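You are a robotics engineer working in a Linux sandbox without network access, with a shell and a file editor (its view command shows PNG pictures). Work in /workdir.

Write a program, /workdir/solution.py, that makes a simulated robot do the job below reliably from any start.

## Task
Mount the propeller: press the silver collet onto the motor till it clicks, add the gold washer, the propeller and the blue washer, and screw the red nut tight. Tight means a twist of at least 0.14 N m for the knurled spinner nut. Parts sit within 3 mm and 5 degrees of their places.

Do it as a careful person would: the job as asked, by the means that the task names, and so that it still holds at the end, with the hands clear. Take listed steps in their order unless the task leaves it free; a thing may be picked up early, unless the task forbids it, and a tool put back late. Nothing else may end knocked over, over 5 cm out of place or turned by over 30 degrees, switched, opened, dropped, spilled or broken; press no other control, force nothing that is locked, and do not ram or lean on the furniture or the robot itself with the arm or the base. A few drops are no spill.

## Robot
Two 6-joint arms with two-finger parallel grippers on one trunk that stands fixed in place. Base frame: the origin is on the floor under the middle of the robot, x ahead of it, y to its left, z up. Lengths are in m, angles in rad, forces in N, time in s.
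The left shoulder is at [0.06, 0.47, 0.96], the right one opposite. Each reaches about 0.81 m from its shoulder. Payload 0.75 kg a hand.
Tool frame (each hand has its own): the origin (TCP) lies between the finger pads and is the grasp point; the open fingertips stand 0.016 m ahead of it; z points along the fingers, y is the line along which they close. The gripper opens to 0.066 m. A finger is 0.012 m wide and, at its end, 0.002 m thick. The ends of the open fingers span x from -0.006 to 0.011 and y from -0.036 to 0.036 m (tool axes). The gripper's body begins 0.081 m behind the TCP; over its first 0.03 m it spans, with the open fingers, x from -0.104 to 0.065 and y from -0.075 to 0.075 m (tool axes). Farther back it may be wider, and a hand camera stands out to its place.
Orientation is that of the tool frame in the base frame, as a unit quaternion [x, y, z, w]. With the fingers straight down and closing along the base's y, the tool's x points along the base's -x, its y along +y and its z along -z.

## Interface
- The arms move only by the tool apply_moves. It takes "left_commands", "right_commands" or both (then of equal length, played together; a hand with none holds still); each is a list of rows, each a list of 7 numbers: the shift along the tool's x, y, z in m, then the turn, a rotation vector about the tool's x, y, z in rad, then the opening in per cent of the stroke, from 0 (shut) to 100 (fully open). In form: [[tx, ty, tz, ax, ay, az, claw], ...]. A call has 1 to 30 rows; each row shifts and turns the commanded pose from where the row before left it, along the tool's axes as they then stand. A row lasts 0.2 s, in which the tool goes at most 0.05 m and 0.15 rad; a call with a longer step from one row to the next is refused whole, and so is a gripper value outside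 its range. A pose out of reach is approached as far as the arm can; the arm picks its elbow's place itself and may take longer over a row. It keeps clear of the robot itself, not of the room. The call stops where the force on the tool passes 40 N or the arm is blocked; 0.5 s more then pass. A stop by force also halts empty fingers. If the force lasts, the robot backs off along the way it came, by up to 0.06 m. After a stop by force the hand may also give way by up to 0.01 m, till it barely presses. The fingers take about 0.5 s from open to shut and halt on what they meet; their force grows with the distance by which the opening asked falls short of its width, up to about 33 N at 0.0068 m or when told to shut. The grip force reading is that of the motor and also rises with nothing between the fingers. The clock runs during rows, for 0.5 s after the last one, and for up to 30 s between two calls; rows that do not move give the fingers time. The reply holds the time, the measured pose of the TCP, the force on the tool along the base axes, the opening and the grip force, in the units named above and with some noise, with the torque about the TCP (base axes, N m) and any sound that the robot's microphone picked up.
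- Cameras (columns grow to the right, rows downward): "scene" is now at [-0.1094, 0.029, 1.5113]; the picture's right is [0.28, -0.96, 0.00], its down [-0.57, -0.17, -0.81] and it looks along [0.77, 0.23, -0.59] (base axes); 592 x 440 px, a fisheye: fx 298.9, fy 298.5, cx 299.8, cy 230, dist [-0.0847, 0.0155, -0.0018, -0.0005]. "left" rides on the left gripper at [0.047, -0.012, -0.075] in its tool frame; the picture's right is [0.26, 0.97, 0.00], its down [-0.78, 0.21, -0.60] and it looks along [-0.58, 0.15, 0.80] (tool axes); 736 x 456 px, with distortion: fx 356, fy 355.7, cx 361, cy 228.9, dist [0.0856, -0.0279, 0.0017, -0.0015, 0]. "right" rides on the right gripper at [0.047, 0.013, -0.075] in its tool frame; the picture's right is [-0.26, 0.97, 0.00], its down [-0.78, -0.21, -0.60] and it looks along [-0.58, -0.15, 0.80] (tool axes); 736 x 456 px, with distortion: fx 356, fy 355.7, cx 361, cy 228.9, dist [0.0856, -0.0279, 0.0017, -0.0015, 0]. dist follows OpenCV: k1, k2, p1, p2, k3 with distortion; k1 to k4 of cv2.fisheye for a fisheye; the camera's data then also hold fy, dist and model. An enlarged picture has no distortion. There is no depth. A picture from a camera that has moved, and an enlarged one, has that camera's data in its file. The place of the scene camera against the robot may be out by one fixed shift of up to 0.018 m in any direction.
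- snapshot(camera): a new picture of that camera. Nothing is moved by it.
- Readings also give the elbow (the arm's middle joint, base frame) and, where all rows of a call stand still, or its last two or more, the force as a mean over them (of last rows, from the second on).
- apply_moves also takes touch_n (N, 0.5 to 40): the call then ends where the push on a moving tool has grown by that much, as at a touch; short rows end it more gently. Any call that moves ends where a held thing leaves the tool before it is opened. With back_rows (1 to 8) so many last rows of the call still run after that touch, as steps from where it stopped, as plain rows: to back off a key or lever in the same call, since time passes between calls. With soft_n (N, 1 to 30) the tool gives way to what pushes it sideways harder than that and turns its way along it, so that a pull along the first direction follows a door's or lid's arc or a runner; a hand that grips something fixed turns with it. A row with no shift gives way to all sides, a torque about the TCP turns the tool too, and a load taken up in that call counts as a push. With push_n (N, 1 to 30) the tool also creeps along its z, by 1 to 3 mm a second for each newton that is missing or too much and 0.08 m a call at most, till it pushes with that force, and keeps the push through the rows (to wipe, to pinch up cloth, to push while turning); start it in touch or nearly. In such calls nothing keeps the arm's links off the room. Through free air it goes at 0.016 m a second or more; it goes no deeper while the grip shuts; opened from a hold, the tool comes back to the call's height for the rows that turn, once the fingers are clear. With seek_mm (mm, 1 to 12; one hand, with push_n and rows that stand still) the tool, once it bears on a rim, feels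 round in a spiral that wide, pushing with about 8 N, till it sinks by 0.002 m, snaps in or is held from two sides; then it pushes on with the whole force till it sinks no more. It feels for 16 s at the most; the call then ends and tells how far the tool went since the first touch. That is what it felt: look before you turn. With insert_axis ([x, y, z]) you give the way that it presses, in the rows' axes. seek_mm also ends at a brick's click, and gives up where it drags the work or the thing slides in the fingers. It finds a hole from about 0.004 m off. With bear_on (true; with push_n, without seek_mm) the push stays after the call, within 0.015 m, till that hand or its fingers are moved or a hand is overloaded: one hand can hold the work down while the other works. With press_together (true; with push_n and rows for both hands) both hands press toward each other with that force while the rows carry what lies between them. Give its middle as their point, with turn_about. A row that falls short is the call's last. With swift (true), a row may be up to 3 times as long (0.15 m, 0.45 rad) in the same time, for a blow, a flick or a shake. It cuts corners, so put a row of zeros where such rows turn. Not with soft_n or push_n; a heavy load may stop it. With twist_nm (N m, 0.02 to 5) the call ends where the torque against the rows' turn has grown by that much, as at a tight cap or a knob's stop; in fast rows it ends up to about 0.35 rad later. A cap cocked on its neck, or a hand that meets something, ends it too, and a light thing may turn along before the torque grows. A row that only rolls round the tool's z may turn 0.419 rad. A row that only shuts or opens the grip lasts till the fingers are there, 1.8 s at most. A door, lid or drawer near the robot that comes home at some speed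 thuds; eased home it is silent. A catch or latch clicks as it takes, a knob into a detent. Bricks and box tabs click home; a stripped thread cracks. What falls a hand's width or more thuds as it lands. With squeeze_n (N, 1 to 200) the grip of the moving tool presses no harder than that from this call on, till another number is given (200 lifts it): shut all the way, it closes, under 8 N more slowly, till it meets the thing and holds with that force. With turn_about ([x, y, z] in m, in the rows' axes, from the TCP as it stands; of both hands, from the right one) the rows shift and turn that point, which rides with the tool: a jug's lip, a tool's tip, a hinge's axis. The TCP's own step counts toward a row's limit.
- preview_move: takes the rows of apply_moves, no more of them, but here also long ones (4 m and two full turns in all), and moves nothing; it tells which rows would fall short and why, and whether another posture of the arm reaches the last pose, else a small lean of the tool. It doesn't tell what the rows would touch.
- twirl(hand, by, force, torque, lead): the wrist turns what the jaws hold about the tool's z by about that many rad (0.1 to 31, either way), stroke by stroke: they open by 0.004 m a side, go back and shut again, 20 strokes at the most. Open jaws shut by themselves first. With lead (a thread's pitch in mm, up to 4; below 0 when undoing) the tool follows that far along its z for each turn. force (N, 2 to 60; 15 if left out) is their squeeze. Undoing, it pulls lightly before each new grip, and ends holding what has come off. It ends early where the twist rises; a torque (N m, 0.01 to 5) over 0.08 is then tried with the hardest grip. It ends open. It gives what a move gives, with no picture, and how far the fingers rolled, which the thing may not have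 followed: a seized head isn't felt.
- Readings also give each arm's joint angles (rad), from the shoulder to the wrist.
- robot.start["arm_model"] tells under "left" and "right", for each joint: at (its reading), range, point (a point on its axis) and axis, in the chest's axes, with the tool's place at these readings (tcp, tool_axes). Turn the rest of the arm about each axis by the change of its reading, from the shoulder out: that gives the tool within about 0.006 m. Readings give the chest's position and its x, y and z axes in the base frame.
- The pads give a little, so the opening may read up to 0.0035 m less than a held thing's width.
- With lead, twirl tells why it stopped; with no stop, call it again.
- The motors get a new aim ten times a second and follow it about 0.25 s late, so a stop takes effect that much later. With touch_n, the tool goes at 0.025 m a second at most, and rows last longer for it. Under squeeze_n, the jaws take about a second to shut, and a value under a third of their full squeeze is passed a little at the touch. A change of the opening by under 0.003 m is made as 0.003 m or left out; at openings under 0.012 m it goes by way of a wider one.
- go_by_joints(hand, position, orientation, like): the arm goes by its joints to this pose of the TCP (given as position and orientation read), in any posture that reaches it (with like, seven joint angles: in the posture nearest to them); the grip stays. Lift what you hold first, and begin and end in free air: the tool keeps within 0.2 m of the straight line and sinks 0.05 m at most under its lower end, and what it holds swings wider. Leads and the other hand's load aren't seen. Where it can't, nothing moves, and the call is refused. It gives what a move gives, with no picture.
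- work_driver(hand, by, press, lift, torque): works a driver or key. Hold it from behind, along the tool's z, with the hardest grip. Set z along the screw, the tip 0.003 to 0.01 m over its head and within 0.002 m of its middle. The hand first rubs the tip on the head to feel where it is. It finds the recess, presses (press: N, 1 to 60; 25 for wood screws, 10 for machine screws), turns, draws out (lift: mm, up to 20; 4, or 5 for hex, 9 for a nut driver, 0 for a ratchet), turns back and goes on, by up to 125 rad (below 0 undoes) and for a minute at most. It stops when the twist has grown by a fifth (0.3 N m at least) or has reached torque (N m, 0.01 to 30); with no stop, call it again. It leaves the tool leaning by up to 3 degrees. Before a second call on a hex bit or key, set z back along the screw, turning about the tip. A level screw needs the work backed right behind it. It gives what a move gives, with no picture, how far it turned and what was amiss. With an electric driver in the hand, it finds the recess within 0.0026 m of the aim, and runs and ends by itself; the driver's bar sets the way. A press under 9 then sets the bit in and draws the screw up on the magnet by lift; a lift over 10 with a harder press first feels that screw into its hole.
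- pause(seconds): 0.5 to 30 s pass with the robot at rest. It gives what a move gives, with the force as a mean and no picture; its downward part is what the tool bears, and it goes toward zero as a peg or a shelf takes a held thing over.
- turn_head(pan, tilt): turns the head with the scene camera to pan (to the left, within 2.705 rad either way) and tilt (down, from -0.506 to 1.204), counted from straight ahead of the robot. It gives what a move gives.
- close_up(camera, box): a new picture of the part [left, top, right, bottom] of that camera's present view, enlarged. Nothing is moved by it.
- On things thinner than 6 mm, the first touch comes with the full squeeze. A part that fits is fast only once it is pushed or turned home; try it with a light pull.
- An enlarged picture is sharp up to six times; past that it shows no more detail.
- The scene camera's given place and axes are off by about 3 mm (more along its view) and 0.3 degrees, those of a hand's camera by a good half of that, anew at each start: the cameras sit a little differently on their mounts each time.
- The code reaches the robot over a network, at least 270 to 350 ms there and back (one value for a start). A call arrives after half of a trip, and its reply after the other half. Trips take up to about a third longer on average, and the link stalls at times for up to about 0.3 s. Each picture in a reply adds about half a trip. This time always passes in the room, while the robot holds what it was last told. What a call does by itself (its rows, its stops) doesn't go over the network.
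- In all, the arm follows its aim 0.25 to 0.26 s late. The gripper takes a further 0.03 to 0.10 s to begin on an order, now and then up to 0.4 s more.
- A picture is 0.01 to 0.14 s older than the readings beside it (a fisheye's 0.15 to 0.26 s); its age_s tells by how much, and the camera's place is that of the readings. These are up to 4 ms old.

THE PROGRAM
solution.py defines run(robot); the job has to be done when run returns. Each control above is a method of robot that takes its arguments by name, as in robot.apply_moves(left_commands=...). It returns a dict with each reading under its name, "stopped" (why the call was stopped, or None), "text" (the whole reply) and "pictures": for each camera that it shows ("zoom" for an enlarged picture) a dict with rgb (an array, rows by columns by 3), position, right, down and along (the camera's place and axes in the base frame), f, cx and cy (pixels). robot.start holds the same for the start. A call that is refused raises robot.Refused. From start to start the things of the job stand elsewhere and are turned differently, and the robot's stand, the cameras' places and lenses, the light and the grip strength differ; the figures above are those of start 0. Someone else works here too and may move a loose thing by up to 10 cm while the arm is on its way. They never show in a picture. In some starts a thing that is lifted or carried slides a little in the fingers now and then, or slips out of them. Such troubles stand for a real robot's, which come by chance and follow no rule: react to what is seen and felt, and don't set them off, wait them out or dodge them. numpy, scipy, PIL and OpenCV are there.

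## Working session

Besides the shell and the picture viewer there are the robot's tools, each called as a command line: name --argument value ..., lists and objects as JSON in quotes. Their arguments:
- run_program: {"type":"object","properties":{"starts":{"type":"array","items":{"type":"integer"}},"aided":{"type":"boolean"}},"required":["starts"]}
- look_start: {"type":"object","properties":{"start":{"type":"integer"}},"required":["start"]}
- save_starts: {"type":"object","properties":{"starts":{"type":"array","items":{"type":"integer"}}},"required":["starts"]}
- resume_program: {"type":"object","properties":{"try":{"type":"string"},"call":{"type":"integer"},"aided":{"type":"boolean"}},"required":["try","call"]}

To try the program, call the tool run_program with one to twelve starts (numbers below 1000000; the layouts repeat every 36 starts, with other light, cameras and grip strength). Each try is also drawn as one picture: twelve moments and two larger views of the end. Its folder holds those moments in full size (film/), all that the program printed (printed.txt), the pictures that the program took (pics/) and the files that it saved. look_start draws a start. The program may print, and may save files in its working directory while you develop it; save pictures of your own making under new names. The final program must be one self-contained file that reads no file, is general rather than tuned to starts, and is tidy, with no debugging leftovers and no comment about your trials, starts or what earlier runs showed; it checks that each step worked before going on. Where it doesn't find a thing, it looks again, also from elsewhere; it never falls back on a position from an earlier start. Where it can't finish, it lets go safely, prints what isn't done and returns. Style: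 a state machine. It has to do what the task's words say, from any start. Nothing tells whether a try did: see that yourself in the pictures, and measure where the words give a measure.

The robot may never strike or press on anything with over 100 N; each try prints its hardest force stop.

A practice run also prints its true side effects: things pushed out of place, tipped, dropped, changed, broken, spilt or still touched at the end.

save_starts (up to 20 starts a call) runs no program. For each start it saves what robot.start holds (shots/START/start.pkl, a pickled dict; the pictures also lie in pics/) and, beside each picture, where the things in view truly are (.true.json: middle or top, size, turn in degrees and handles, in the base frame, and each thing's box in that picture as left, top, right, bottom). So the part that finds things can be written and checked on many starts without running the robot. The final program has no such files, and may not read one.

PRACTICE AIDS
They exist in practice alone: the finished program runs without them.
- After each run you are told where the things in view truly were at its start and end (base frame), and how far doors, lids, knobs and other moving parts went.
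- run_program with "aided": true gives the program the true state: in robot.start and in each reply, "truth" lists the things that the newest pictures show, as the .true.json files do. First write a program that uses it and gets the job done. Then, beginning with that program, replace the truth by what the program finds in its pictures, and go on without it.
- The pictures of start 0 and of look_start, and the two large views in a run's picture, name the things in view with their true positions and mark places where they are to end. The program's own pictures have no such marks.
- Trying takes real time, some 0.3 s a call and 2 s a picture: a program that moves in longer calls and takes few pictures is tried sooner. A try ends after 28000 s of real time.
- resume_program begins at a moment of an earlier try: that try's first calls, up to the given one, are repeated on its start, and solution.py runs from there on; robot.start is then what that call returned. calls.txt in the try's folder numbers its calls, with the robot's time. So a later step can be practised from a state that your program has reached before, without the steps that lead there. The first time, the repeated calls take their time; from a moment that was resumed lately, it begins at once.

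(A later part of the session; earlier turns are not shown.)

```bash
cd /workdir; cat > tab.py <<'E'
import json,pickle,glob
for s in range(36):
    th={}
    for c in ['scene','left','right']:
        for t in json.load(open(f'shots/{s}/pics/000_{c}.true.json'))['things']: th[t['name']]=t
    d=pickle.load(open(f'shots/{s}/start.pkl','rb'))
    print('---',s,d['left_position'],d['right_position'],d['head pan, tilt'],d['pictures']['scene']['position'])
    for n,t in sorted(th.items()): print('   ',n.ljust(20),*[v for k,v in t.items() if k not in('name','box','size') ], t.get('size') if s<3 else '')
E
python3 tab.py
```

```text
--- 0 [0.2966, 0.1929, 1.1322] [0.2818, -0.0638, 1.1316] [0.288, 0.634] [-0.1094  0.029   1.5113]
    collet               [0.455, 0.23, 0.866] 167.0 96 [0.853, 0.879] [0.017, 0.017, 0.048]
    drive washer         [0.502, 0.175, 0.867] 157.0 0 [0.86, 0.873] [0.028, 0.028, 0.013]
    knurled spinner nut  [0.458, -0.183, 0.875] -91.0 90 [0.86, 0.89] [0.03, 0.03, 0.039]
    peg block            [0.432, -0.067, 0.872] -70.0 0 [0.86, 0.885] [0.104, 0.104, 0.025]
    prop washer          [0.416, -0.102, 0.881] -70.0 0 [0.879, 0.884] [0.024, 0.024, 0.005]
    propeller            [0.403, 0.21, 0.866] -94.0 0 [0.86, 0.872] [0.254, 0.024, 0.012]
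--- 1 [0.3047, 0.1798, 1.1323] [0.2729, -0.0953, 1.1322] [0.105, 1.031] [-0.1304  0.008   1.4752]
    collet               [0.491, -0.128, 0.866] -92.0 96 [0.853, 0.879] [0.017, 0.017, 0.048]
    drive washer         [0.416, 0.204, 0.869] 25.0 11 [0.86, 0.879] [0.028, 0.028, 0.013]
    knurled spinner nut  [0.372, -0.036, 0.875] -49.0 90 [0.86, 0.89] [0.03, 0.03, 0.039]
    multimeter lead      [0.665, 0.198, 0.868] [[0.73, 0.22, 0.9], [0.634, 0.241, 0.862], [0.633, 0.166, 0.862], [0.714, 0.14, 0.864]] 0.9 None
    peg block            [0.452, -0.012, 0.872] -107.0 0 [0.86, 0.885] [0.104, 0.104, 0.025]
    prop washer          [0.418, -0.03, 0.881] -107.0 0 [0.879, 0.884] [0.024, 0.024, 0.005]
    propeller            [0.433, 0.305, 0.867] 71.0 5 [0.854, 0.88] [0.254, 0.024, 0.012]
--- 2 [0.2617, 0.1238, 1.1326] [0.2631, -0.12, 1.1325] [0.321, 1.201] [-0.1478  0.0197  1.4634]
    collet               [0.275, 0.024, 0.866] -131.0 96 [0.853, 0.879] [0.017, 0.017, 0.048]
    drive washer         [0.445, 0.16, 0.867] 84.0 0 [0.86, 0.873] [0.028, 0.028, 0.013]
    flight battery       [0.59, -0.05, 0.876] -86.0 0 [0.86, 0.892] [0.104, 0.034, 0.032]
    knurled spinner nut  [0.261, -0.224, 0.875] -122.0 90 [0.86, 0.89] [0.03, 0.03, 0.039]
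    multimeter lead      [0.565, 0.097, 0.868] [[0.63, 0.12, 0.9], [0.534, 0.141, 0.862], [0.533, 0.066, 0.862], [0.614, 0.04, 0.864]] 0.9 None
    peg block            [0.351, -0.182, 0.872] -110.0 0 [0.86, 0.885] [0.104, 0.104, 0.025]
    prop washer          [0.316, -0.198, 0.881] -110.0 0 [0.879, 0.884] [0.024, 0.024, 0.005]
    propeller            [0.277, 0.221, 0.866] -100.0 0 [0.86, 0.872] [0.254, 0.024, 0.012]
    spare wing rib       [0.55, 0.255, 0.862] -87.0 0 [0.86, 0.863] [0.176, 0.053, 0.003]
--- 3 [0.3447, 0.4807, 1.1333] [0.3007, -0.471, 1.1573] [0.618, 0.716] [-0.1272  0.0567  1.5031]
    collet               [0.392, 0.375, 0.866] -174.0 96 [0.853, 0.879] 
    drive washer         [0.358, 0.158, 0.867] 143.0 0 [0.86, 0.873] 
    knurled spinner nut  [0.415, 0.097, 0.885] 51.0 90 [0.87, 0.9] 
    multimeter lead      [0.615, 0.248, 0.868] [[0.68, 0.27, 0.9], [0.584, 0.291, 0.862], [0.583, 0.216, 0.862], [0.664, 0.19, 0.864]] 0.9 
    prop washer          [0.344, 0.016, 0.881] -90.0 0 [0.879, 0.884] 
    propeller            [0.319, 0.333, 0.866] -104.0 0 [0.86, 0.872] 
    spare wing rib       [0.6, 0.405, 0.862] -87.0 0 [0.86, 0.863] 
--- 4 [0.3441, 0.3054, 1.1328] [0.3006, -0.4702, 1.1573] [0.122, 0.967] [-0.1256  0.01    1.4803]
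    black battery lead   [0.598, -0.434, 0.871] [[0.699, -0.419, 0.874], [0.562, -0.324, 0.903], [0.532, -0.41, 0.862], [0.634, -0.507, 0.862]] 0.915 
    collet               [0.384, -0.07, 0.866] 173.0 96 [0.853, 0.879] 
    drive washer         [0.279, 0.209, 0.867] -53.0 0 [0.86, 0.873] 
    flight battery       [0.566, -0.288, 0.876] -90.0 0 [0.86, 0.892] 
    flight controller    [0.613, -0.438, 0.869] 46.0 90 [0.86, 0.879] 
    knurled spinner nut  [0.399, 0.153, 0.883] 62.0 90 [0.868, 0.898] 
    lilac data tail      [0.637, -0.463, 0.891] [[0.649, -0.488, 0.899], [0.624, -0.444, 0.879], [0.624, -0.444, 0.879], [0.649, -0.488, 0.899]] 0.899 
    multimeter dial      [0.696, 0.22, 0.902] [[0.696, 0.22, 0.903]] turns [0.0, 0.0, -1.0] [0.696, 0.22, 0.894] -50.0 [-50.0, 50.0] 
    multimeter lead      [0.565, 0.198, 0.868] [[0.63, 0.22, 0.9], [0.534, 0.241, 0.862], [0.533, 0.166, 0.862], [0.614, 0.14, 0.864]] 0.9 
    multimeter plug      [0.623, 0.14, 0.864] 21.0 90 [0.86, 0.868] 
    propeller            [0.327, 0.288, 0.866] -83.0 0 [0.86, 0.872] 
    red battery lead     [0.601, -0.427, 0.871] [[0.703, -0.415, 0.869], [0.57, -0.324, 0.903], [0.539, -0.408, 0.862], [0.63, -0.495, 0.862]] 0.914 
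    sanding block        [0.678, 0.355, 0.875] -88.0 0 [0.86, 0.89] 
    spare wing rib       [0.55, 0.355, 0.862] -87.0 0 [0.86, 0.863] 
    teal data tail       [0.635, -0.466, 0.893] [[0.648, -0.491, 0.902], [0.621, -0.448, 0.879], [0.621, -0.448, 0.879], [0.648, -0.491, 0.902]] 0.902 
    yellow data tail     [0.635, -0.464, 0.895] [[0.648, -0.488, 0.906], [0.623, -0.446, 0.879], [0.623, -0.446, 0.879], [0.648, -0.488, 0.906]] 0.906 
--- 5 [0.2743, 0.0903, 1.1316] [0.2724, -0.0967, 1.1315] [0.278, 1.157] [-0.1432  0.0182  1.4662]
    collet               [0.33, -0.208, 0.866] -93.0 96 [0.853, 0.879] 
    drive washer         [0.361, 0.184, 0.872] 44.0 28 [0.857, 0.888] 
    flight battery       [0.59, 0.0, 0.876] -86.0 0 [0.86, 0.892] 
    knurled spinner nut  [0.463, -0.102, 0.875] -19.0 90 [0.86, 0.89] 
    multimeter lead      [0.565, 0.147, 0.868] [[0.63, 0.17, 0.9], [0.534, 0.191, 0.862], [0.533, 0.116, 0.862], [0.614, 0.09, 0.864]] 0.9 
    multimeter plug      [0.623, 0.09, 0.864] 21.0 90 [0.86, 0.868] 
    peg block            [0.363, -0.08, 0.872] -97.0 0 [0.86, 0.885] 
    prop washer          [0.333, -0.103, 0.881] -97.0 0 [0.879, 0.884] 
    propeller            [0.343, 0.163, 0.866] -110.0 0 [0.86, 0.872] 
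    spare wing rib       [0.55, 0.305, 0.862] -87.0 0 [0.86, 0.863] 
--- 6 [0.2833, 0.2128, 1.1621] [0.2831, -0.0566, 1.1321] [-0.005, 0.632] [-1.0500e-01 -6.0000e-04  1.5115e+00]
    collet               [0.381, 0.047, 0.866] -160.0 96 [0.853, 0.879] 
    drive washer         [0.476, 0.217, 0.872] -59.0 26 [0.858, 0.887] 
    knurled spinner nut  [0.483, -0.072, 0.875] 1.0 90 [0.86, 0.89] 
    peg block            [0.526, 0.026, 0.872] -76.0 0 [0.86, 0.885] 
    prop washer          [0.507, -0.007, 0.881] -76.0 0 [0.879, 0.884] 
    propeller            [0.455, 0.369, 0.866] -63.0 0 [0.86, 0.872] 
--- 7 [0.3662, 0.408, 1.1333] [0.3004, -0.4705, 1.1569] [0.48, 1.114] [-0.1448  0.0324  1.4692]
    collet               [0.426, 0.218, 0.869] 99.0 103 [0.852, 0.886] 
    drive washer         [0.342, 0.263, 0.867] -16.0 0 [0.86, 0.873] 
    knurled spinner nut  [0.396, 0.175, 0.874] 68.0 93 [0.855, 0.894] 
    multimeter lead      [0.615, 0.248, 0.868] [[0.68, 0.27, 0.9], [0.584, 0.291, 0.862], [0.583, 0.216, 0.862], [0.664, 0.19, 0.864]] 0.9 
    prop washer          [0.401, 0.011, 0.881] -115.0 0 [0.879, 0.884] 
    propeller            [0.424, 0.309, 0.866] -102.0 2 [0.856, 0.876] 
    sanding block        [0.728, 0.405, 0.875] -88.0 0 [0.86, 0.89] 
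    spare wing rib       [0.6, 0.405, 0.862] -87.0 0 [0.86, 0.863] 
--- 8 [0.3006, 0.4705, 1.1567] [0.2821, -0.2132, 1.133] [0.34, 0.686] [-0.1132  0.0331  1.506 ]
    battery plug         [0.516, -0.424, 0.894] -90.0 0 [0.886, 0.903] 
    collet               [0.398, -0.137, 0.866] -85.0 96 [0.855, 0.877] 
    drive washer         [0.368, -0.26, 0.867] 72.0 0 [0.86, 0.873] 
    flight battery       [0.54, -0.05, 0.876] -86.0 0 [0.86, 0.892] 
    knurled spinner nut  [0.245, -0.047, 0.875] 154.0 90 [0.86, 0.89] 
    long black supply lead [0.554, -0.38, 0.863] [[0.798, -0.227, 0.888], [0.529, -0.268, 0.861], [0.466, -0.548, 0.861], [0.558, -0.643, 0.863]] 0.888 
    long red supply lead [0.556, -0.385, 0.863] [[0.798, -0.255, 0.888], [0.531, -0.272, 0.861], [0.47, -0.548, 0.861], [0.562, -0.639, 0.863]] 0.888 
    peg block            [0.32, -0.135, 0.872] -90.0 0 [0.86, 0.885] 
    prop washer          [0.293, -0.162, 0.881] -90.0 0 [0.879, 0.884] 
    propeller            [0.349, 0.184, 0.866] -131.0 0 [0.86, 0.872] 
    spare wing rib       [0.5, 0.255, 0.862] -87.0 0 [0.86, 0.863] 
--- 9 [0.2704, 0.1028, 1.1321] [0.3094, -0.1711, 1.1326] [0.002, 1.079] [-1.3390e-01  1.0000e-04  1.4715e+00]
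    collet               [0.449, 0.073, 0.87] 65.0 107 [0.855, 0.886] 
    drive washer         [0.482, -0.177, 0.867] -104.0 0 [0.86, 0.873] 
    flight battery       [0.566, -0.388, 0.876] -90.0 0 [0.86, 0.892] 
    knurled spinner nut  [0.278, -0.053, 0.875] -81.0 90 [0.86, 0.89] 
    multimeter lead      [0.565, 0.098, 0.868] [[0.63, 0.12, 0.9], [0.534, 0.141, 0.862], [0.533, 0.066, 0.862], [0.614, 0.04, 0.864]] 0.9 
    multimeter plug      [0.623, 0.04, 0.864] 21.0 90 [0.86, 0.868] 
    peg block            [0.36, -0.176, 0.872] -80.0 0 [0.86, 0.885] 
    prop washer          [0.338, -0.207, 0.881] -80.0 0 [0.879, 0.884] 
    propeller            [0.382, 0.189, 0.866] 91.0 0 [0.86, 0.872] 
    spare wing rib       [0.55, 0.255, 0.862] -87.0 0 [0.86, 0.863] 
--- 10 [0.2774, 0.3138, 1.1756] [0.3009, -0.4706, 1.157] [0.593, 0.457] [-0.1176  0.0604  1.5297]
    collet               [0.446, 0.208, 0.874] -90.0 96 [0.861, 0.887] 
    drive washer         [0.506, -0.02, 0.867] 52.0 0 [0.86, 0.873] 
    knurled spinner nut  [0.312, 0.176, 0.875] -170.0 90 [0.86, 0.89] 
    peg block            [0.42, 0.115, 0.872] -90.0 0 [0.86, 0.885] 
    prop washer          [0.393, 0.088, 0.881] -90.0 0 [0.879, 0.884] 
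    propeller            [0.393, 0.361, 0.866] -117.0 0 [0.86, 0.872] 
    transmitter switch   [0.629, -0.645, 0.905] [[0.628, -0.645, 0.907]] turns [0.0, 1.0, 0.0] [0.629, -0.645, 0.904] -12.0 [-12.0, 12.0] 
--- 11 [0.3007, 0.4695, 1.1575] [0.3033, -0.1804, 1.1329] [0.344, 0.787] [-0.1185  0.0317  1.4962]
    collet               [0.395, -0.158, 0.875] 38.0 94 [0.864, 0.887] 
    drive washer         [0.537, -0.166, 0.867] -55.0 0 [0.86, 0.873] 
    flight battery       [0.64, -0.1, 0.876] -86.0 0 [0.86, 0.892] 
    knurled spinner nut  [0.358, -0.053, 0.874] 46.0 104 [0.849, 0.898] 
    peg block            [0.41, -0.206, 0.872] -94.0 0 [0.86, 0.885] 
    prop washer          [0.381, -0.231, 0.881] -94.0 0 [0.879, 0.884] 
    propeller            [0.428, 0.091, 0.866] 153.0 0 [0.86, 0.872] 
--- 12 [0.2696, 0.1045, 1.1321] [0.2726, -0.096, 1.1318] [-0.091, 1.143] [-0.1397 -0.0062  1.4671]
    collet               [0.349, 0.037, 0.866] -174.0 96 [0.853, 0.879] 
    drive washer         [0.371, -0.081, 0.867] -151.0 0 [0.86, 0.873] 
    knurled spinner nut  [0.481, -0.129, 0.875] -48.0 90 [0.86, 0.89] 
    peg block            [0.54, -0.026, 0.872] -94.0 0 [0.86, 0.885] 
    prop washer          [0.512, -0.051, 0.881] -94.0 0 [0.879, 0.884] 
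    propeller            [0.503, 0.295, 0.866] -126.0 0 [0.86, 0.872] 
--- 13 [0.3704, 0.3773, 1.1331] [0.3008, -0.4706, 1.1571] [0.061, 0.951] [-0.1241  0.005   1.4816]
    collet               [0.35, 0.039, 0.866] -4.0 96 [0.853, 0.879] 
    drive washer         [0.503, 0.284, 0.867] -35.0 0 [0.86, 0.873] 
    knurled spinner nut  [0.462, 0.205, 0.881] 81.0 104 [0.858, 0.904] 
    multimeter lead      [0.615, 0.248, 0.868] [[0.68, 0.27, 0.9], [0.584, 0.291, 0.862], [0.583, 0.216, 0.862], [0.664, 0.19, 0.864]] 0.9 
    propeller            [0.345, 0.228, 0.866] 81.0 0 [0.86, 0.872] 
    sanding block        [0.728, 0.405, 0.875] -88.0 0 [0.86, 0.89] 
    spare wing rib       [0.6, 0.405, 0.862] -87.0 0 [0.86, 0.863] 
--- 14 [0.3009, 0.4701, 1.1569] [0.3144, -0.2752, 1.1332] [0.035, 0.831] [-0.1157  0.0032  1.4922]
    collet               [0.344, -0.041, 0.866] -65.0 96 [0.853, 0.879] 
    drive washer         [0.336, -0.179, 0.867] -90.0 0 [0.86, 0.873] 
    flight battery       [0.64, -0.2, 0.876] -86.0 0 [0.86, 0.892] 
    knurled spinner nut  [0.522, -0.21, 0.875] 90.0 90 [0.86, 0.89] 
    peg block            [0.466, -0.335, 0.872] -66.0 0 [0.86, 0.885] 
    prop washer          [0.452, -0.37, 0.881] -66.0 0 [0.879, 0.884] 
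    propeller            [0.465, 0.042, 0.866] -88.0 0 [0.86, 0.872] 
--- 15 [0.3081, 0.3932, 1.155] [0.3006, -0.4696, 1.1572] [0.173, 0.478] [-0.1012  0.0184  1.5275]
    aileron trim knob    [0.582, -0.705, 0.91] [[0.582, -0.705, 0.911]] turns [0.0, 0.0, -1.0] [0.582, -0.705, 0.902] -0.0 [-90.0, 90.0] 
    collet               [0.262, 0.374, 0.866] -129.0 96 [0.853, 0.879] 
    drive washer         [0.322, 0.053, 0.867] -81.0 0 [0.86, 0.873] 
    flap lever           [0.629, -0.604, 0.922] [[0.628, -0.604, 0.925]] turns [0.0, 1.0, 0.0] [0.642, -0.604, 0.895] -25.0 [-25.0, 25.0] 
    flight battery       [0.59, 0.25, 0.876] -86.0 0 [0.86, 0.892] 
    knurled spinner nut  [0.477, 0.252, 0.875] -71.0 90 [0.86, 0.89] 
    multimeter lead      [0.565, 0.398, 0.868] [[0.63, 0.42, 0.9], [0.534, 0.441, 0.862], [0.533, 0.366, 0.862], [0.614, 0.34, 0.864]] 0.9 
    multimeter plug      [0.623, 0.34, 0.864] 21.0 90 [0.86, 0.868] 
    peg block            [0.413, 0.179, 0.872] -88.0 0 [0.86, 0.885] 
    prop washer          [0.387, 0.15, 0.881] -88.0 0 [0.879, 0.884] 
    propeller            [0.353, 0.39, 0.866] 85.0 0 [0.86, 0.872] 
    spare wing rib       [0.55, 0.555, 0.862] -87.0 0 [0.86, 0.863] 
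    transmitter switch   [0.579, -0.595, 0.905] [[0.578, -0.595, 0.907]] turns [0.0, 1.0, 0.0] [0.579, -0.595, 0.904] -12.0 [-12.0, 12.0] 
--- 16 [0.2763, 0.0845, 1.1319] [0.2846, -0.2108, 1.168] [0.031, 0.703] [-0.1085  0.003   1.5043]
    collet               [0.277, 0.112, 0.866] 171.0 96 [0.853, 0.879] 
    drive washer         [0.386, -0.05, 0.875] -107.0 0 [0.868, 0.881] 
    flight battery       [0.59, -0.15, 0.876] -86.0 0 [0.86, 0.892] 
    knurled spinner nut  [0.449, -0.235, 0.875] 81.0 90 [0.86, 0.89] 
    multimeter lead      [0.565, -0.003, 0.868] [[0.63, 0.02, 0.9], [0.534, 0.041, 0.862], [0.533, -0.034, 0.862], [0.614, -0.06, 0.864]] 0.9 
    peg block            [0.354, -0.265, 0.872] -108.0 0 [0.86, 0.885] 
    prop washer          [0.32, -0.283, 0.881] -108.0 0 [0.879, 0.884] 
    propeller            [0.386, 0.119, 0.866] 106.0 0 [0.86, 0.872] 
    spare wing rib       [0.55, 0.155, 0.862] -87.0 0 [0.86, 0.863] 
--- 17 [0.2683, 0.1093, 1.1322] [0.267, -0.1099, 1.1322] [0.084, 1.105] [-0.1364  0.006   1.4698]
    collet               [0.318, -0.184, 0.866] -97.0 96 [0.853, 0.879] 
    drive washer         [0.411, -0.014, 0.871] 113.0 18 [0.859, 0.882] 
    flight battery       [0.59, 0.0, 0.876] -86.0 0 [0.86, 0.892] 
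    knurled spinner nut  [0.345, 0.126, 0.875] 85.0 90 [0.86, 0.89] 
    multimeter lead      [0.565, 0.148, 0.868] [[0.63, 0.17, 0.9], [0.534, 0.191, 0.862], [0.533, 0.116, 0.862], [0.614, 0.09, 0.864]] 0.9 
    peg block            [0.448, -0.123, 0.872] -84.0 0 [0.86, 0.885] 
    prop washer          [0.424, -0.153, 0.881] -84.0 0 [0.879, 0.884] 
    propeller            [0.389, 0.279, 0.866] -138.0 0 [0.86, 0.872] 
    spare wing rib       [0.55, 0.305, 0.862] -87.0 0 [0.86, 0.863] 
--- 18 [0.3008, 0.4708, 1.1572] [0.3, -0.1872, 1.1331] [-0.208, 0.489] [-0.1023 -0.0221  1.5263]
    collet               [0.475, -0.3, 0.866] 132.0 96 [0.853, 0.879] 
    drive washer         [0.36, 0.018, 0.867] 62.0 0 [0.86, 0.873] 
< truncated lines 177-204 >
...pare wing rib       [0.55, 0.355, 0.862] -87.0 0 [0.86, 0.863] 
--- 21 [0.2751, 0.0891, 1.132] [0.297, -0.1918, 1.1329] [-0.407, 0.862] [-0.1249 -0.0352  1.4894]
    collet               [0.393, 0.004, 0.866] 145.0 96 [0.853, 0.879] 
    drive washer         [0.438, -0.093, 0.875] -152.0 0 [0.868, 0.881] 
    flight battery       [0.64, -0.1, 0.876] -86.0 0 [0.86, 0.892] 
    knurled spinner nut  [0.467, 0.1, 0.875] -36.0 90 [0.86, 0.89] 
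    multimeter lead      [0.615, 0.048, 0.868] [[0.68, 0.07, 0.9], [0.584, 0.091, 0.862], [0.583, 0.016, 0.862], [0.664, -0.01, 0.864]] 0.9 
    peg block            [0.482, -0.209, 0.872] -58.0 0 [0.86, 0.885] 
    prop washer          [0.473, -0.246, 0.881] -58.0 0 [0.879, 0.884] 
    propeller            [0.373, -0.042, 0.866] -90.0 0 [0.86, 0.872] 
    spare wing rib       [0.6, 0.205, 0.862] -87.0 0 [0.86, 0.863] 
--- 22 [0.2815, 0.215, 1.1325] [0.3008, -0.4695, 1.157] [0.482, 1.131] [-0.1462  0.0318  1.4679]
    collet               [0.515, -0.021, 0.866] 124.0 96 [0.853, 0.879] 
    drive washer         [0.51, 0.225, 0.867] 113.0 0 [0.86, 0.873] 
    knurled spinner nut  [0.321, 0.222, 0.875] 91.0 90 [0.86, 0.89] 
    multimeter lead      [0.615, 0.248, 0.868] [[0.68, 0.27, 0.9], [0.584, 0.291, 0.862], [0.583, 0.216, 0.862], [0.664, 0.19, 0.864]] 0.9 
    peg block            [0.394, -0.015, 0.872] -89.0 0 [0.86, 0.885] 
    prop washer          [0.368, -0.043, 0.881] -89.0 0 [0.879, 0.884] 
    propeller            [0.417, 0.302, 0.866] 9.0 0 [0.86, 0.872] 
--- 23 [0.2894, 0.2045, 1.1327] [0.3009, -0.4696, 1.1577] [0.396, 0.785] [-0.1203  0.0362  1.4963]
    collet               [0.4, -0.011, 0.875] -39.0 101 [0.86, 0.889] 
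    drive washer         [0.512, 0.243, 0.867] -85.0 0 [0.86, 0.873] 
    knurled spinner nut  [0.529, 0.084, 0.875] -126.0 90 [0.86, 0.89] 
    multimeter lead      [0.615, 0.248, 0.868] [[0.68, 0.27, 0.9], [0.584, 0.291, 0.862], [0.583, 0.216, 0.862], [0.664, 0.19, 0.864]] 0.9 
    peg block            [0.397, 0.039, 0.872] -104.0 0 [0.86, 0.885] 
    prop washer          [0.365, 0.019, 0.881] -104.0 0 [0.879, 0.884] 
    propeller            [0.368, 0.329, 0.866] -72.0 0 [0.86, 0.872] 
--- 24 [0.2838, 0.0555, 1.1327] [0.3081, -0.1732, 1.1323] [0.29, 0.618] [-0.1087  0.0292  1.5128]
    collet               [0.288, -0.074, 0.866] 167.0 96 [0.853, 0.879] 
    drive washer         [0.314, -0.018, 0.867] 171.0 0 [0.86, 0.873] 
    flight battery       [0.566, -0.388, 0.876] -90.0 0 [0.86, 0.892] 
    knurled spinner nut  [0.41, -0.214, 0.875] -142.0 90 [0.86, 0.89] 
    long black supply lead [0.604, -0.38, 0.863] [[0.848, -0.227, 0.888], [0.579, -0.268, 0.861], [0.516, -0.548, 0.861], [0.608, -0.643, 0.863]] 0.888 
    multimeter lead      [0.565, 0.098, 0.868] [[0.63, 0.12, 0.9], [0.534, 0.141, 0.862], [0.533, 0.066, 0.862], [0.614, 0.04, 0.864]] 0.9 
    multimeter plug      [0.623, 0.04, 0.864] 21.0 90 [0.86, 0.868] 
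    peg block            [0.413, -0.133, 0.872] -89.0 0 [0.86, 0.885] 
    prop washer          [0.386, -0.161, 0.881] -89.0 0 [0.879, 0.884] 
    propeller            [0.323, 0.144, 0.866] -107.0 0 [0.86, 0.872] 
    spare wing rib       [0.55, 0.255, 0.862] -87.0 0 [0.86, 0.863] 
--- 25 [0.2772, 0.0816, 1.132] [0.2988, -0.1887, 1.1327] [0.309, 1.115] [-0.1403  0.0213  1.4691]
    battery plug         [0.566, -0.374, 0.894] -90.0 0 [0.886, 0.903] 
    collet               [0.467, -0.139, 0.866] 93.0 96 [0.853, 0.879] 
    drive washer         [0.356, -0.184, 0.867] -179.0 0 [0.86, 0.873] 
    flight battery       [0.59, 0.0, 0.876] -86.0 0 [0.86, 0.892] 
    knurled spinner nut  [0.396, -0.019, 0.874] -78.0 104 [0.849, 0.898] 
    long black supply lead [0.604, -0.33, 0.863] [[0.848, -0.177, 0.888], [0.579, -0.218, 0.861], [0.516, -0.499, 0.861], [0.607, -0.593, 0.863]] 0.888 
    long red supply lead [0.606, -0.335, 0.863] [[0.848, -0.205, 0.888], [0.581, -0.223, 0.861], [0.519, -0.498, 0.861], [0.612, -0.589, 0.863]] 0.888 
    multimeter lead      [0.565, 0.147, 0.868] [[0.63, 0.17, 0.9], [0.534, 0.191, 0.862], [0.533, 0.116, 0.862], [0.614, 0.09, 0.864]] 0.9 
    multimeter plug      [0.623, 0.09, 0.864] 21.0 90 [0.86, 0.868] 
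    peg block            [0.373, -0.086, 0.872] -88.0 0 [0.86, 0.885] 
    prop washer          [0.346, -0.114, 0.881] -88.0 0 [0.879, 0.884] 
    propeller            [0.358, 0.227, 0.866] 75.0 0 [0.86, 0.872] 
    spare wing rib       [0.55, 0.305, 0.862] -87.0 0 [0.86, 0.863] 
--- 26 [0.2552, 0.1359, 1.1578] [0.2709, -0.0998, 1.1316] [0.257, 0.878] [-0.1216  0.0223  1.4879]
    collet               [0.457, -0.131, 0.866] -167.0 96 [0.853, 0.879] 
    drive washer         [0.324, 0.046, 0.867] -126.0 0 [0.86, 0.873] 
    flight battery       [0.59, -0.05, 0.876] -86.0 0 [0.86, 0.892] 
    knurled spinner nut  [0.404, 0.052, 0.883] -55.0 90 [0.868, 0.898] 
    multimeter lead      [0.565, 0.098, 0.868] [[0.63, 0.12, 0.9], [0.534, 0.141, 0.862], [0.533, 0.066, 0.862], [0.614, 0.04, 0.864]] 0.9 
    peg block            [0.376, -0.162, 0.872] -94.0 0 [0.86, 0.885] 
    prop washer          [0.347, -0.187, 0.881] -94.0 0 [0.879, 0.884] 
    propeller            [0.38, 0.212, 0.866] 136.0 0 [0.86, 0.872] 
    spare wing rib       [0.55, 0.255, 0.862] -87.0 0 [0.86, 0.863] 
--- 27 [0.2805, 0.2164, 1.1328] [0.282, -0.0625, 1.1318] [-0.012, 0.738] [-1.1030e-01 -1.2000e-03  1.5008e+00]
    collet               [0.453, 0.063, 0.871] 162.0 84 [0.86, 0.882] 
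    drive washer         [0.469, 0.142, 0.875] -6.0 0 [0.868, 0.881] 
    knurled spinner nut  [0.368, 0.012, 0.875] 65.0 90 [0.86, 0.89] 
    peg block            [0.532, -0.077, 0.872] -127.0 0 [0.86, 0.885] 
    prop washer          [0.495, -0.082, 0.881] -127.0 0 [0.879, 0.884] 
    propeller            [0.488, 0.305, 0.866] -38.0 0 [0.86, 0.872] 
--- 28 [0.2815, 0.0659, 1.1319] [0.3133, -0.2761, 1.1335] [-0.075, 0.951] [-0.1241 -0.0062  1.4816]
    battery plug         [0.566, -0.424, 0.894] -90.0 0 [0.886, 0.903] 
    collet               [0.267, -0.203, 0.866] 143.0 96 [0.853, 0.879] 
    controller power lead [0.643, -0.421, 0.863] [[0.702, -0.497, 0.866], [0.666, -0.365, 0.861], [0.613, -0.368, 0.861], [0.605, -0.503, 0.868]] 0.868 
    drive washer         [0.336, -0.291, 0.867] 58.0 0 [0.86, 0.873] 
    flight battery       [0.59, -0.05, 0.876] -86.0 0 [0.86, 0.892] 
    knurled spinner nut  [0.381, -0.03, 0.883] 1.0 90 [0.868, 0.898] 
    long black supply lead [0.604, -0.38, 0.863] [[0.848, -0.227, 0.888], [0.579, -0.268, 0.861], [0.516, -0.549, 0.861], [0.607, -0.643, 0.863]] 0.888 
    long red supply lead [0.606, -0.385, 0.863] [[0.848, -0.255, 0.888], [0.581, -0.273, 0.861], [0.519, -0.548, 0.861], [0.612, -0.639, 0.863]] 0.888 
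    multimeter lead      [0.565, 0.097, 0.868] [[0.63, 0.12, 0.9], [0.534, 0.141, 0.862], [0.533, 0.066, 0.862], [0.614, 0.04, 0.864]] 0.9 
    multimeter plug      [0.623, 0.04, 0.864] 21.0 90 [0.86, 0.868] 
    peg block            [0.433, -0.127, 0.872] -104.0 0 [0.86, 0.885] 
    prop washer          [0.4, -0.147, 0.881] -104.0 0 [0.879, 0.884] 
    propeller            [0.386, 0.111, 0.866] -132.0 0 [0.86, 0.872] 
    radio receiver       [0.629, -0.411, 0.865] -90.0 0 [0.86, 0.871] 
    spare wing rib       [0.55, 0.255, 0.862] -87.0 0 [0.86, 0.863] 
--- 29 [0.2815, 0.0663, 1.1314] [0.289, -0.2041, 1.1333] [-0.012, 0.524] [-1.0100e-01 -1.3000e-03  1.5226e+00]
    battery plug         [0.566, -0.424, 0.894] -90.0 0 [0.886, 0.903] 
    collet               [0.391, -0.098, 0.873] 15.0 114 [0.854, 0.891] 
    drive washer         [0.353, -0.268, 0.867] 56.0 0 [0.86, 0.873] 
    flight battery       [0.566, -0.388, 0.876] -90.0 0 [0.86, 0.892] 
    knurled spinner nut  [0.486, -0.102, 0.875] 112.0 90 [0.86, 0.89] 
    long black supply lead [0.604, -0.38, 0.863] [[0.848, -0.227, 0.888], [0.579, -0.268, 0.861], [0.516, -0.548, 0.861], [0.608, -0.643, 0.863]] 0.888 
    long red supply lead [0.606, -0.385, 0.863] [[0.848, -0.255, 0.888], [0.581, -0.272, 0.861], [0.52, -0.548, 0.861], [0.612, -0.639, 0.863]] 0.888 
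    multimeter lead      [0.565, 0.098, 0.868] [[0.63, 0.12, 0.9], [0.534, 0.141, 0.862], [0.533, 0.066, 0.862], [0.614, 0.04, 0.864]] 0.9 
    multimeter plug      [0.623, 0.04, 0.864] 21.0 90 [0.86, 0.868] 
    peg block            [0.335, -0.106, 0.872] -88.0 0 [0.86, 0.885] 
    prop washer          [0.308, -0.133, 0.881] -88.0 0 [0.879, 0.884] 
    propeller            [0.398, 0.202, 0.866] 172.0 0 [0.86, 0.872] 
    spare wing rib       [0.55, 0.255, 0.862] -87.0 0 [0.86, 0.863] 
--- 30 [0.2896, 0.2033, 1.1327] [0.3008, -0.4707, 1.1572] [0.443, 1.019] [-0.1366  0.0335  1.4762]
    black battery lead   [0.598, -0.384, 0.871] [[0.699, -0.369, 0.874], [0.562, -0.274, 0.903], [0.532, -0.36, 0.862], [0.634, -0.457, 0.862]] 0.915 
    collet               [0.416, 0.085, 0.87] 174.0 106 [0.853, 0.888] 
    drive washer         [0.429, 0.198, 0.875] 9.0 0 [0.868, 0.881] 
    flight battery       [0.59, 0.1, 0.876] -86.0 0 [0.86, 0.892] 
    flight controller    [0.613, -0.388, 0.869] 46.0 90 [0.86, 0.879] 
    knurled spinner nut  [0.472, 0.009, 0.875] 69.0 90 [0.86, 0.89] 
    lilac data tail      [0.637, -0.413, 0.891] [[0.649, -0.438, 0.899], [0.624, -0.394, 0.879], [0.624, -0.394, 0.879], [0.649, -0.438, 0.899]] 0.899 
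    multimeter lead      [0.565, 0.248, 0.868] [[0.63, 0.27, 0.9], [0.534, 0.291, 0.862], [0.533, 0.216, 0.862], [0.614, 0.19, 0.864]] 0.9 
    multimeter plug      [0.623, 0.19, 0.864] 21.0 90 [0.86, 0.868] 
    peg block            [0.351, -0.022, 0.872] -99.0 0 [0.86, 0.885] 
    prop washer          [0.32, -0.044, 0.881] -99.0 0 [0.879, 0.884] 
    propeller            [0.386, 0.369, 0.866] 12.0 0 [0.86, 0.872] 
    red battery lead     [0.601, -0.377, 0.871] [[0.703, -0.365, 0.869], [0.57, -0.274, 0.903], [0.539, -0.358, 0.862], [0.63, -0.445, 0.862]] 0.914 
    spare wing rib       [0.55, 0.405, 0.862] -87.0 0 [0.86, 0.863] 
    teal data tail       [0.635, -0.416, 0.893] [[0.648, -0.441, 0.902], [0.621, -0.398, 0.879], [0.621, -0.398, 0.879], [0.648, -0.441, 0.902]] 0.902 
    yellow data tail     [0.635, -0.414, 0.895] [[0.648, -0.438, 0.906], [0.623, -0.396, 0.879], [0.623, -0.396, 0.879], [0.648, -0.438, 0.906]] 0.906 
--- 31 [0.2645, 0.1165, 1.132] [0.279, -0.0732, 1.1316] [0.339, 1.182] [-0.1465  0.0213  1.4646]
    collet               [0.475, -0.072, 0.866] 127.0 96 [0.853, 0.879] 
    drive washer         [0.282, -0.01, 0.867] -17.0 0 [0.86, 0.873] 
    flight battery       [0.566, -0.288, 0.876] -90.0 0 [0.86, 0.892] 
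    knurled spinner nut  [0.28, 0.111, 0.874] 149.0 104 [0.851, 0.896] 
    multimeter lead      [0.565, 0.197, 0.868] [[0.63, 0.22, 0.9], [0.534, 0.241, 0.862], [0.533, 0.166, 0.862], [0.614, 0.14, 0.864]] 0.9 
    multimeter plug      [0.623, 0.14, 0.864] 21.0 90 [0.86, 0.868] 
    peg block            [0.377, -0.076, 0.872] -94.0 0 [0.86, 0.885] 
    prop washer          [0.349, -0.101, 0.881] -94.0 0 [0.879, 0.884] 
    propeller            [0.336, 0.183, 0.866] -88.0 0 [0.86, 0.872] 
--- 32 [0.2868, 0.2077, 1.1331] [0.276, -0.084, 1.1316] [-0.192, 1.047] [-0.1326 -0.0145  1.474 ]
    collet               [0.508, 0.159, 0.866] 1.0 96 [0.853, 0.879] 
    drive washer         [0.487, 0.095, 0.867] 60.0 0 [0.86, 0.873] 
    knurled spinner nut  [0.378, 0.123, 0.875] -91.0 90 [0.86, 0.89] 
    peg block            [0.44, -0.17, 0.872] -98.0 0 [0.86, 0.885] 
    prop washer          [0.409, -0.192, 0.881] -98.0 0 [0.879, 0.884] 
    propeller            [0.494, 0.198, 0.866] -168.0 0 [0.86, 0.872] 
--- 33 [0.3078, 0.1752, 1.1325] [0.2712, -0.0997, 1.1319] [-0.012, 0.548] [-1.0180e-01 -1.3000e-03  1.5202e+00]
    collet               [0.334, 0.186, 0.866] -117.0 96 [0.853, 0.879] 
    drive washer         [0.433, 0.008, 0.875] -66.0 0 [0.868, 0.881] 
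    knurled spinner nut  [0.378, -0.195, 0.875] 83.0 90 [0.86, 0.89] 
    multimeter lead      [0.615, 0.148, 0.868] [[0.68, 0.17, 0.9], [0.584, 0.191, 0.862], [0.583, 0.116, 0.862], [0.664, 0.09, 0.864]] 0.9 
    peg block            [0.466, -0.097, 0.872] -92.0 0 [0.86, 0.885] 
    prop washer          [0.438, -0.123, 0.881] -92.0 0 [0.879, 0.884] 
    propeller            [0.426, 0.253, 0.866] -177.0 0 [0.86, 0.872] 
    spare wing rib       [0.6, 0.305, 0.862] -87.0 0 [0.86, 0.863] 
--- 34 [0.284, 0.0555, 1.1314] [0.2981, -0.1905, 1.1677] [-0.429, 1.201] [-0.1502 -0.0259  1.4634]
    collet               [0.324, -0.054, 0.875] -53.0 94 [0.864, 0.887] 
    drive washer         [0.286, -0.206, 0.867] -132.0 0 [0.86, 0.873] 
    flight battery       [0.59, -0.05, 0.876] -86.0 0 [0.86, 0.892] 
    knurled spinner nut  [0.459, -0.115, 0.875] -122.0 90 [0.86, 0.89] 
    multimeter lead      [0.565, 0.097, 0.868] [[0.63, 0.12, 0.9], [0.534, 0.141, 0.862], [0.533, 0.066, 0.862], [0.614, 0.04, 0.864]] 0.9 
    multimeter plug      [0.623, 0.04, 0.864] 21.0 90 [0.86, 0.868] 
    peg block            [0.346, -0.099, 0.872] -109.0 0 [0.86, 0.885] 
    prop washer          [0.312, -0.116, 0.881] -109.0 0 [0.879, 0.884] 
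    propeller            [0.391, 0.148, 0.866] 47.0 0 [0.86, 0.872] 
    spare wing rib       [0.55, 0.255, 0.862] -87.0 0 [0.86, 0.863] 
--- 35 [0.3466, 0.3729, 1.1336] [0.3008, -0.4707, 1.1572] [-0.052, 0.726] [-0.1098 -0.005   1.502 ]
    black battery lead   [0.598, -0.384, 0.871] [[0.699, -0.369, 0.874], [0.562, -0.274, 0.903], [0.532, -0.36, 0.862], [0.634, -0.457, 0.862]] 0.915 
    black heat-shrink    [0.653, -0.449, 0.904] -90.0 0 [0.897, 0.911] 
    blue tape wrap       [0.619, -0.489, 0.863] -166.0 0 [0.86, 0.865] 
    collet               [0.304, 0.299, 0.866] 125.0 96 [0.853, 0.879] 
    drive washer         [0.301, 0.227, 0.867] 37.0 0 [0.86, 0.873] 
    flight controller    [0.613, -0.388, 0.869] 46.0 90 [0.86, 0.879] 
    knurled spinner nut  [0.335, 0.112, 0.875] 58.0 90 [0.86, 0.89] 
    lilac data tail      [0.637, -0.413, 0.891] [[0.649, -0.438, 0.899], [0.624, -0.394, 0.879], [0.624, -0.394, 0.879], [0.649, -0.438, 0.899]] 0.899 
    multimeter dial      [0.696, 0.27, 0.902] [[0.696, 0.27, 0.903]] turns [0.0, 0.0, -1.0] [0.696, 0.27, 0.894] -50.0 [-50.0, 50.0] 
    multimeter lead      [0.565, 0.248, 0.868] [[0.63, 0.27, 0.9], [0.534, 0.291, 0.862], [0.533, 0.216, 0.862], [0.614, 0.19, 0.864]] 0.9 
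    propeller            [0.375, 0.375, 0.866] 151.0 0 [0.86, 0.872] 
    red battery lead     [0.601, -0.377, 0.871] [[0.703, -0.365, 0.869], [0.57, -0.274, 0.903], [0.539, -0.358, 0.862], [0.63, -0.445, 0.862]] 0.914 
    sanding block        [0.678, 0.405, 0.875] -88.0 0 [0.86, 0.89] 
    spare wing rib       [0.55, 0.405, 0.862] -87.0 0 [0.86, 0.863] 
    teal data tail       [0.635, -0.416, 0.893] [[0.648, -0.441, 0.902], [0.621, -0.398, 0.879], [0.621, -0.398, 0.879], [0.648, -0.441, 0.902]] 0.902 
    yellow data tail     [0.635, -0.414, 0.895] [[0.648, -0.438, 0.906], [0.623, -0.396, 0.879], [0.623, -0.396, 0.879], [0.648, -0.438, 0.906]] 0.906 
```

```bash
cd /workdir; cat > sheet.py <<'E'
import sys,cv2,numpy as np
def sheet(files,out,cols=3,scale=1.0,labels=None):
    ims=[cv2.imread(f) if isinstance(f,str) else f for f in files]
    h=max(i.shape[0] for i in ims); w=max(i.shape[1] for i in ims)
    h=int(h*scale);w=int(w*scale)
    rows=(len(ims)+cols-1)//cols
    S=np.zeros((rows*h,cols*w,3),np.uint8)
    for k,i in enumerate(ims):
        i=cv2.resize(i,None,fx=scale,fy=scale,interpolation=cv2.INTER_AREA if scale<1 else cv2.INTER_CUBIC)[:h,:w].copy()
        lab=labels[k] if labels else (files[k][-40:] if isinstance(files[k],str) else str(k))
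        cv2.putText(i,lab,(3,13),0,0.45,(0,255,255),1)
        S[(k//cols)*h:(k//cols)*h+i.shape[0],(k%cols)*w:(k%cols)*w+i.shape[1]]=i
    cv2.imwrite(out,S)
if __name__=='__main__':
    sheet(sys.argv[4:],sys.argv[1],int(sys.argv[2]),float(sys.argv[3]))
E
mkdir -p v; python3 sheet.py v/a.png 3 1 shots/{1,2,3,5,7,9}/pics/000_scene.png; python3 sheet.py v/b.png 2 1 shots/{1,5,7}/pics/000_{right,left}.png
```

```text
(no output)
```

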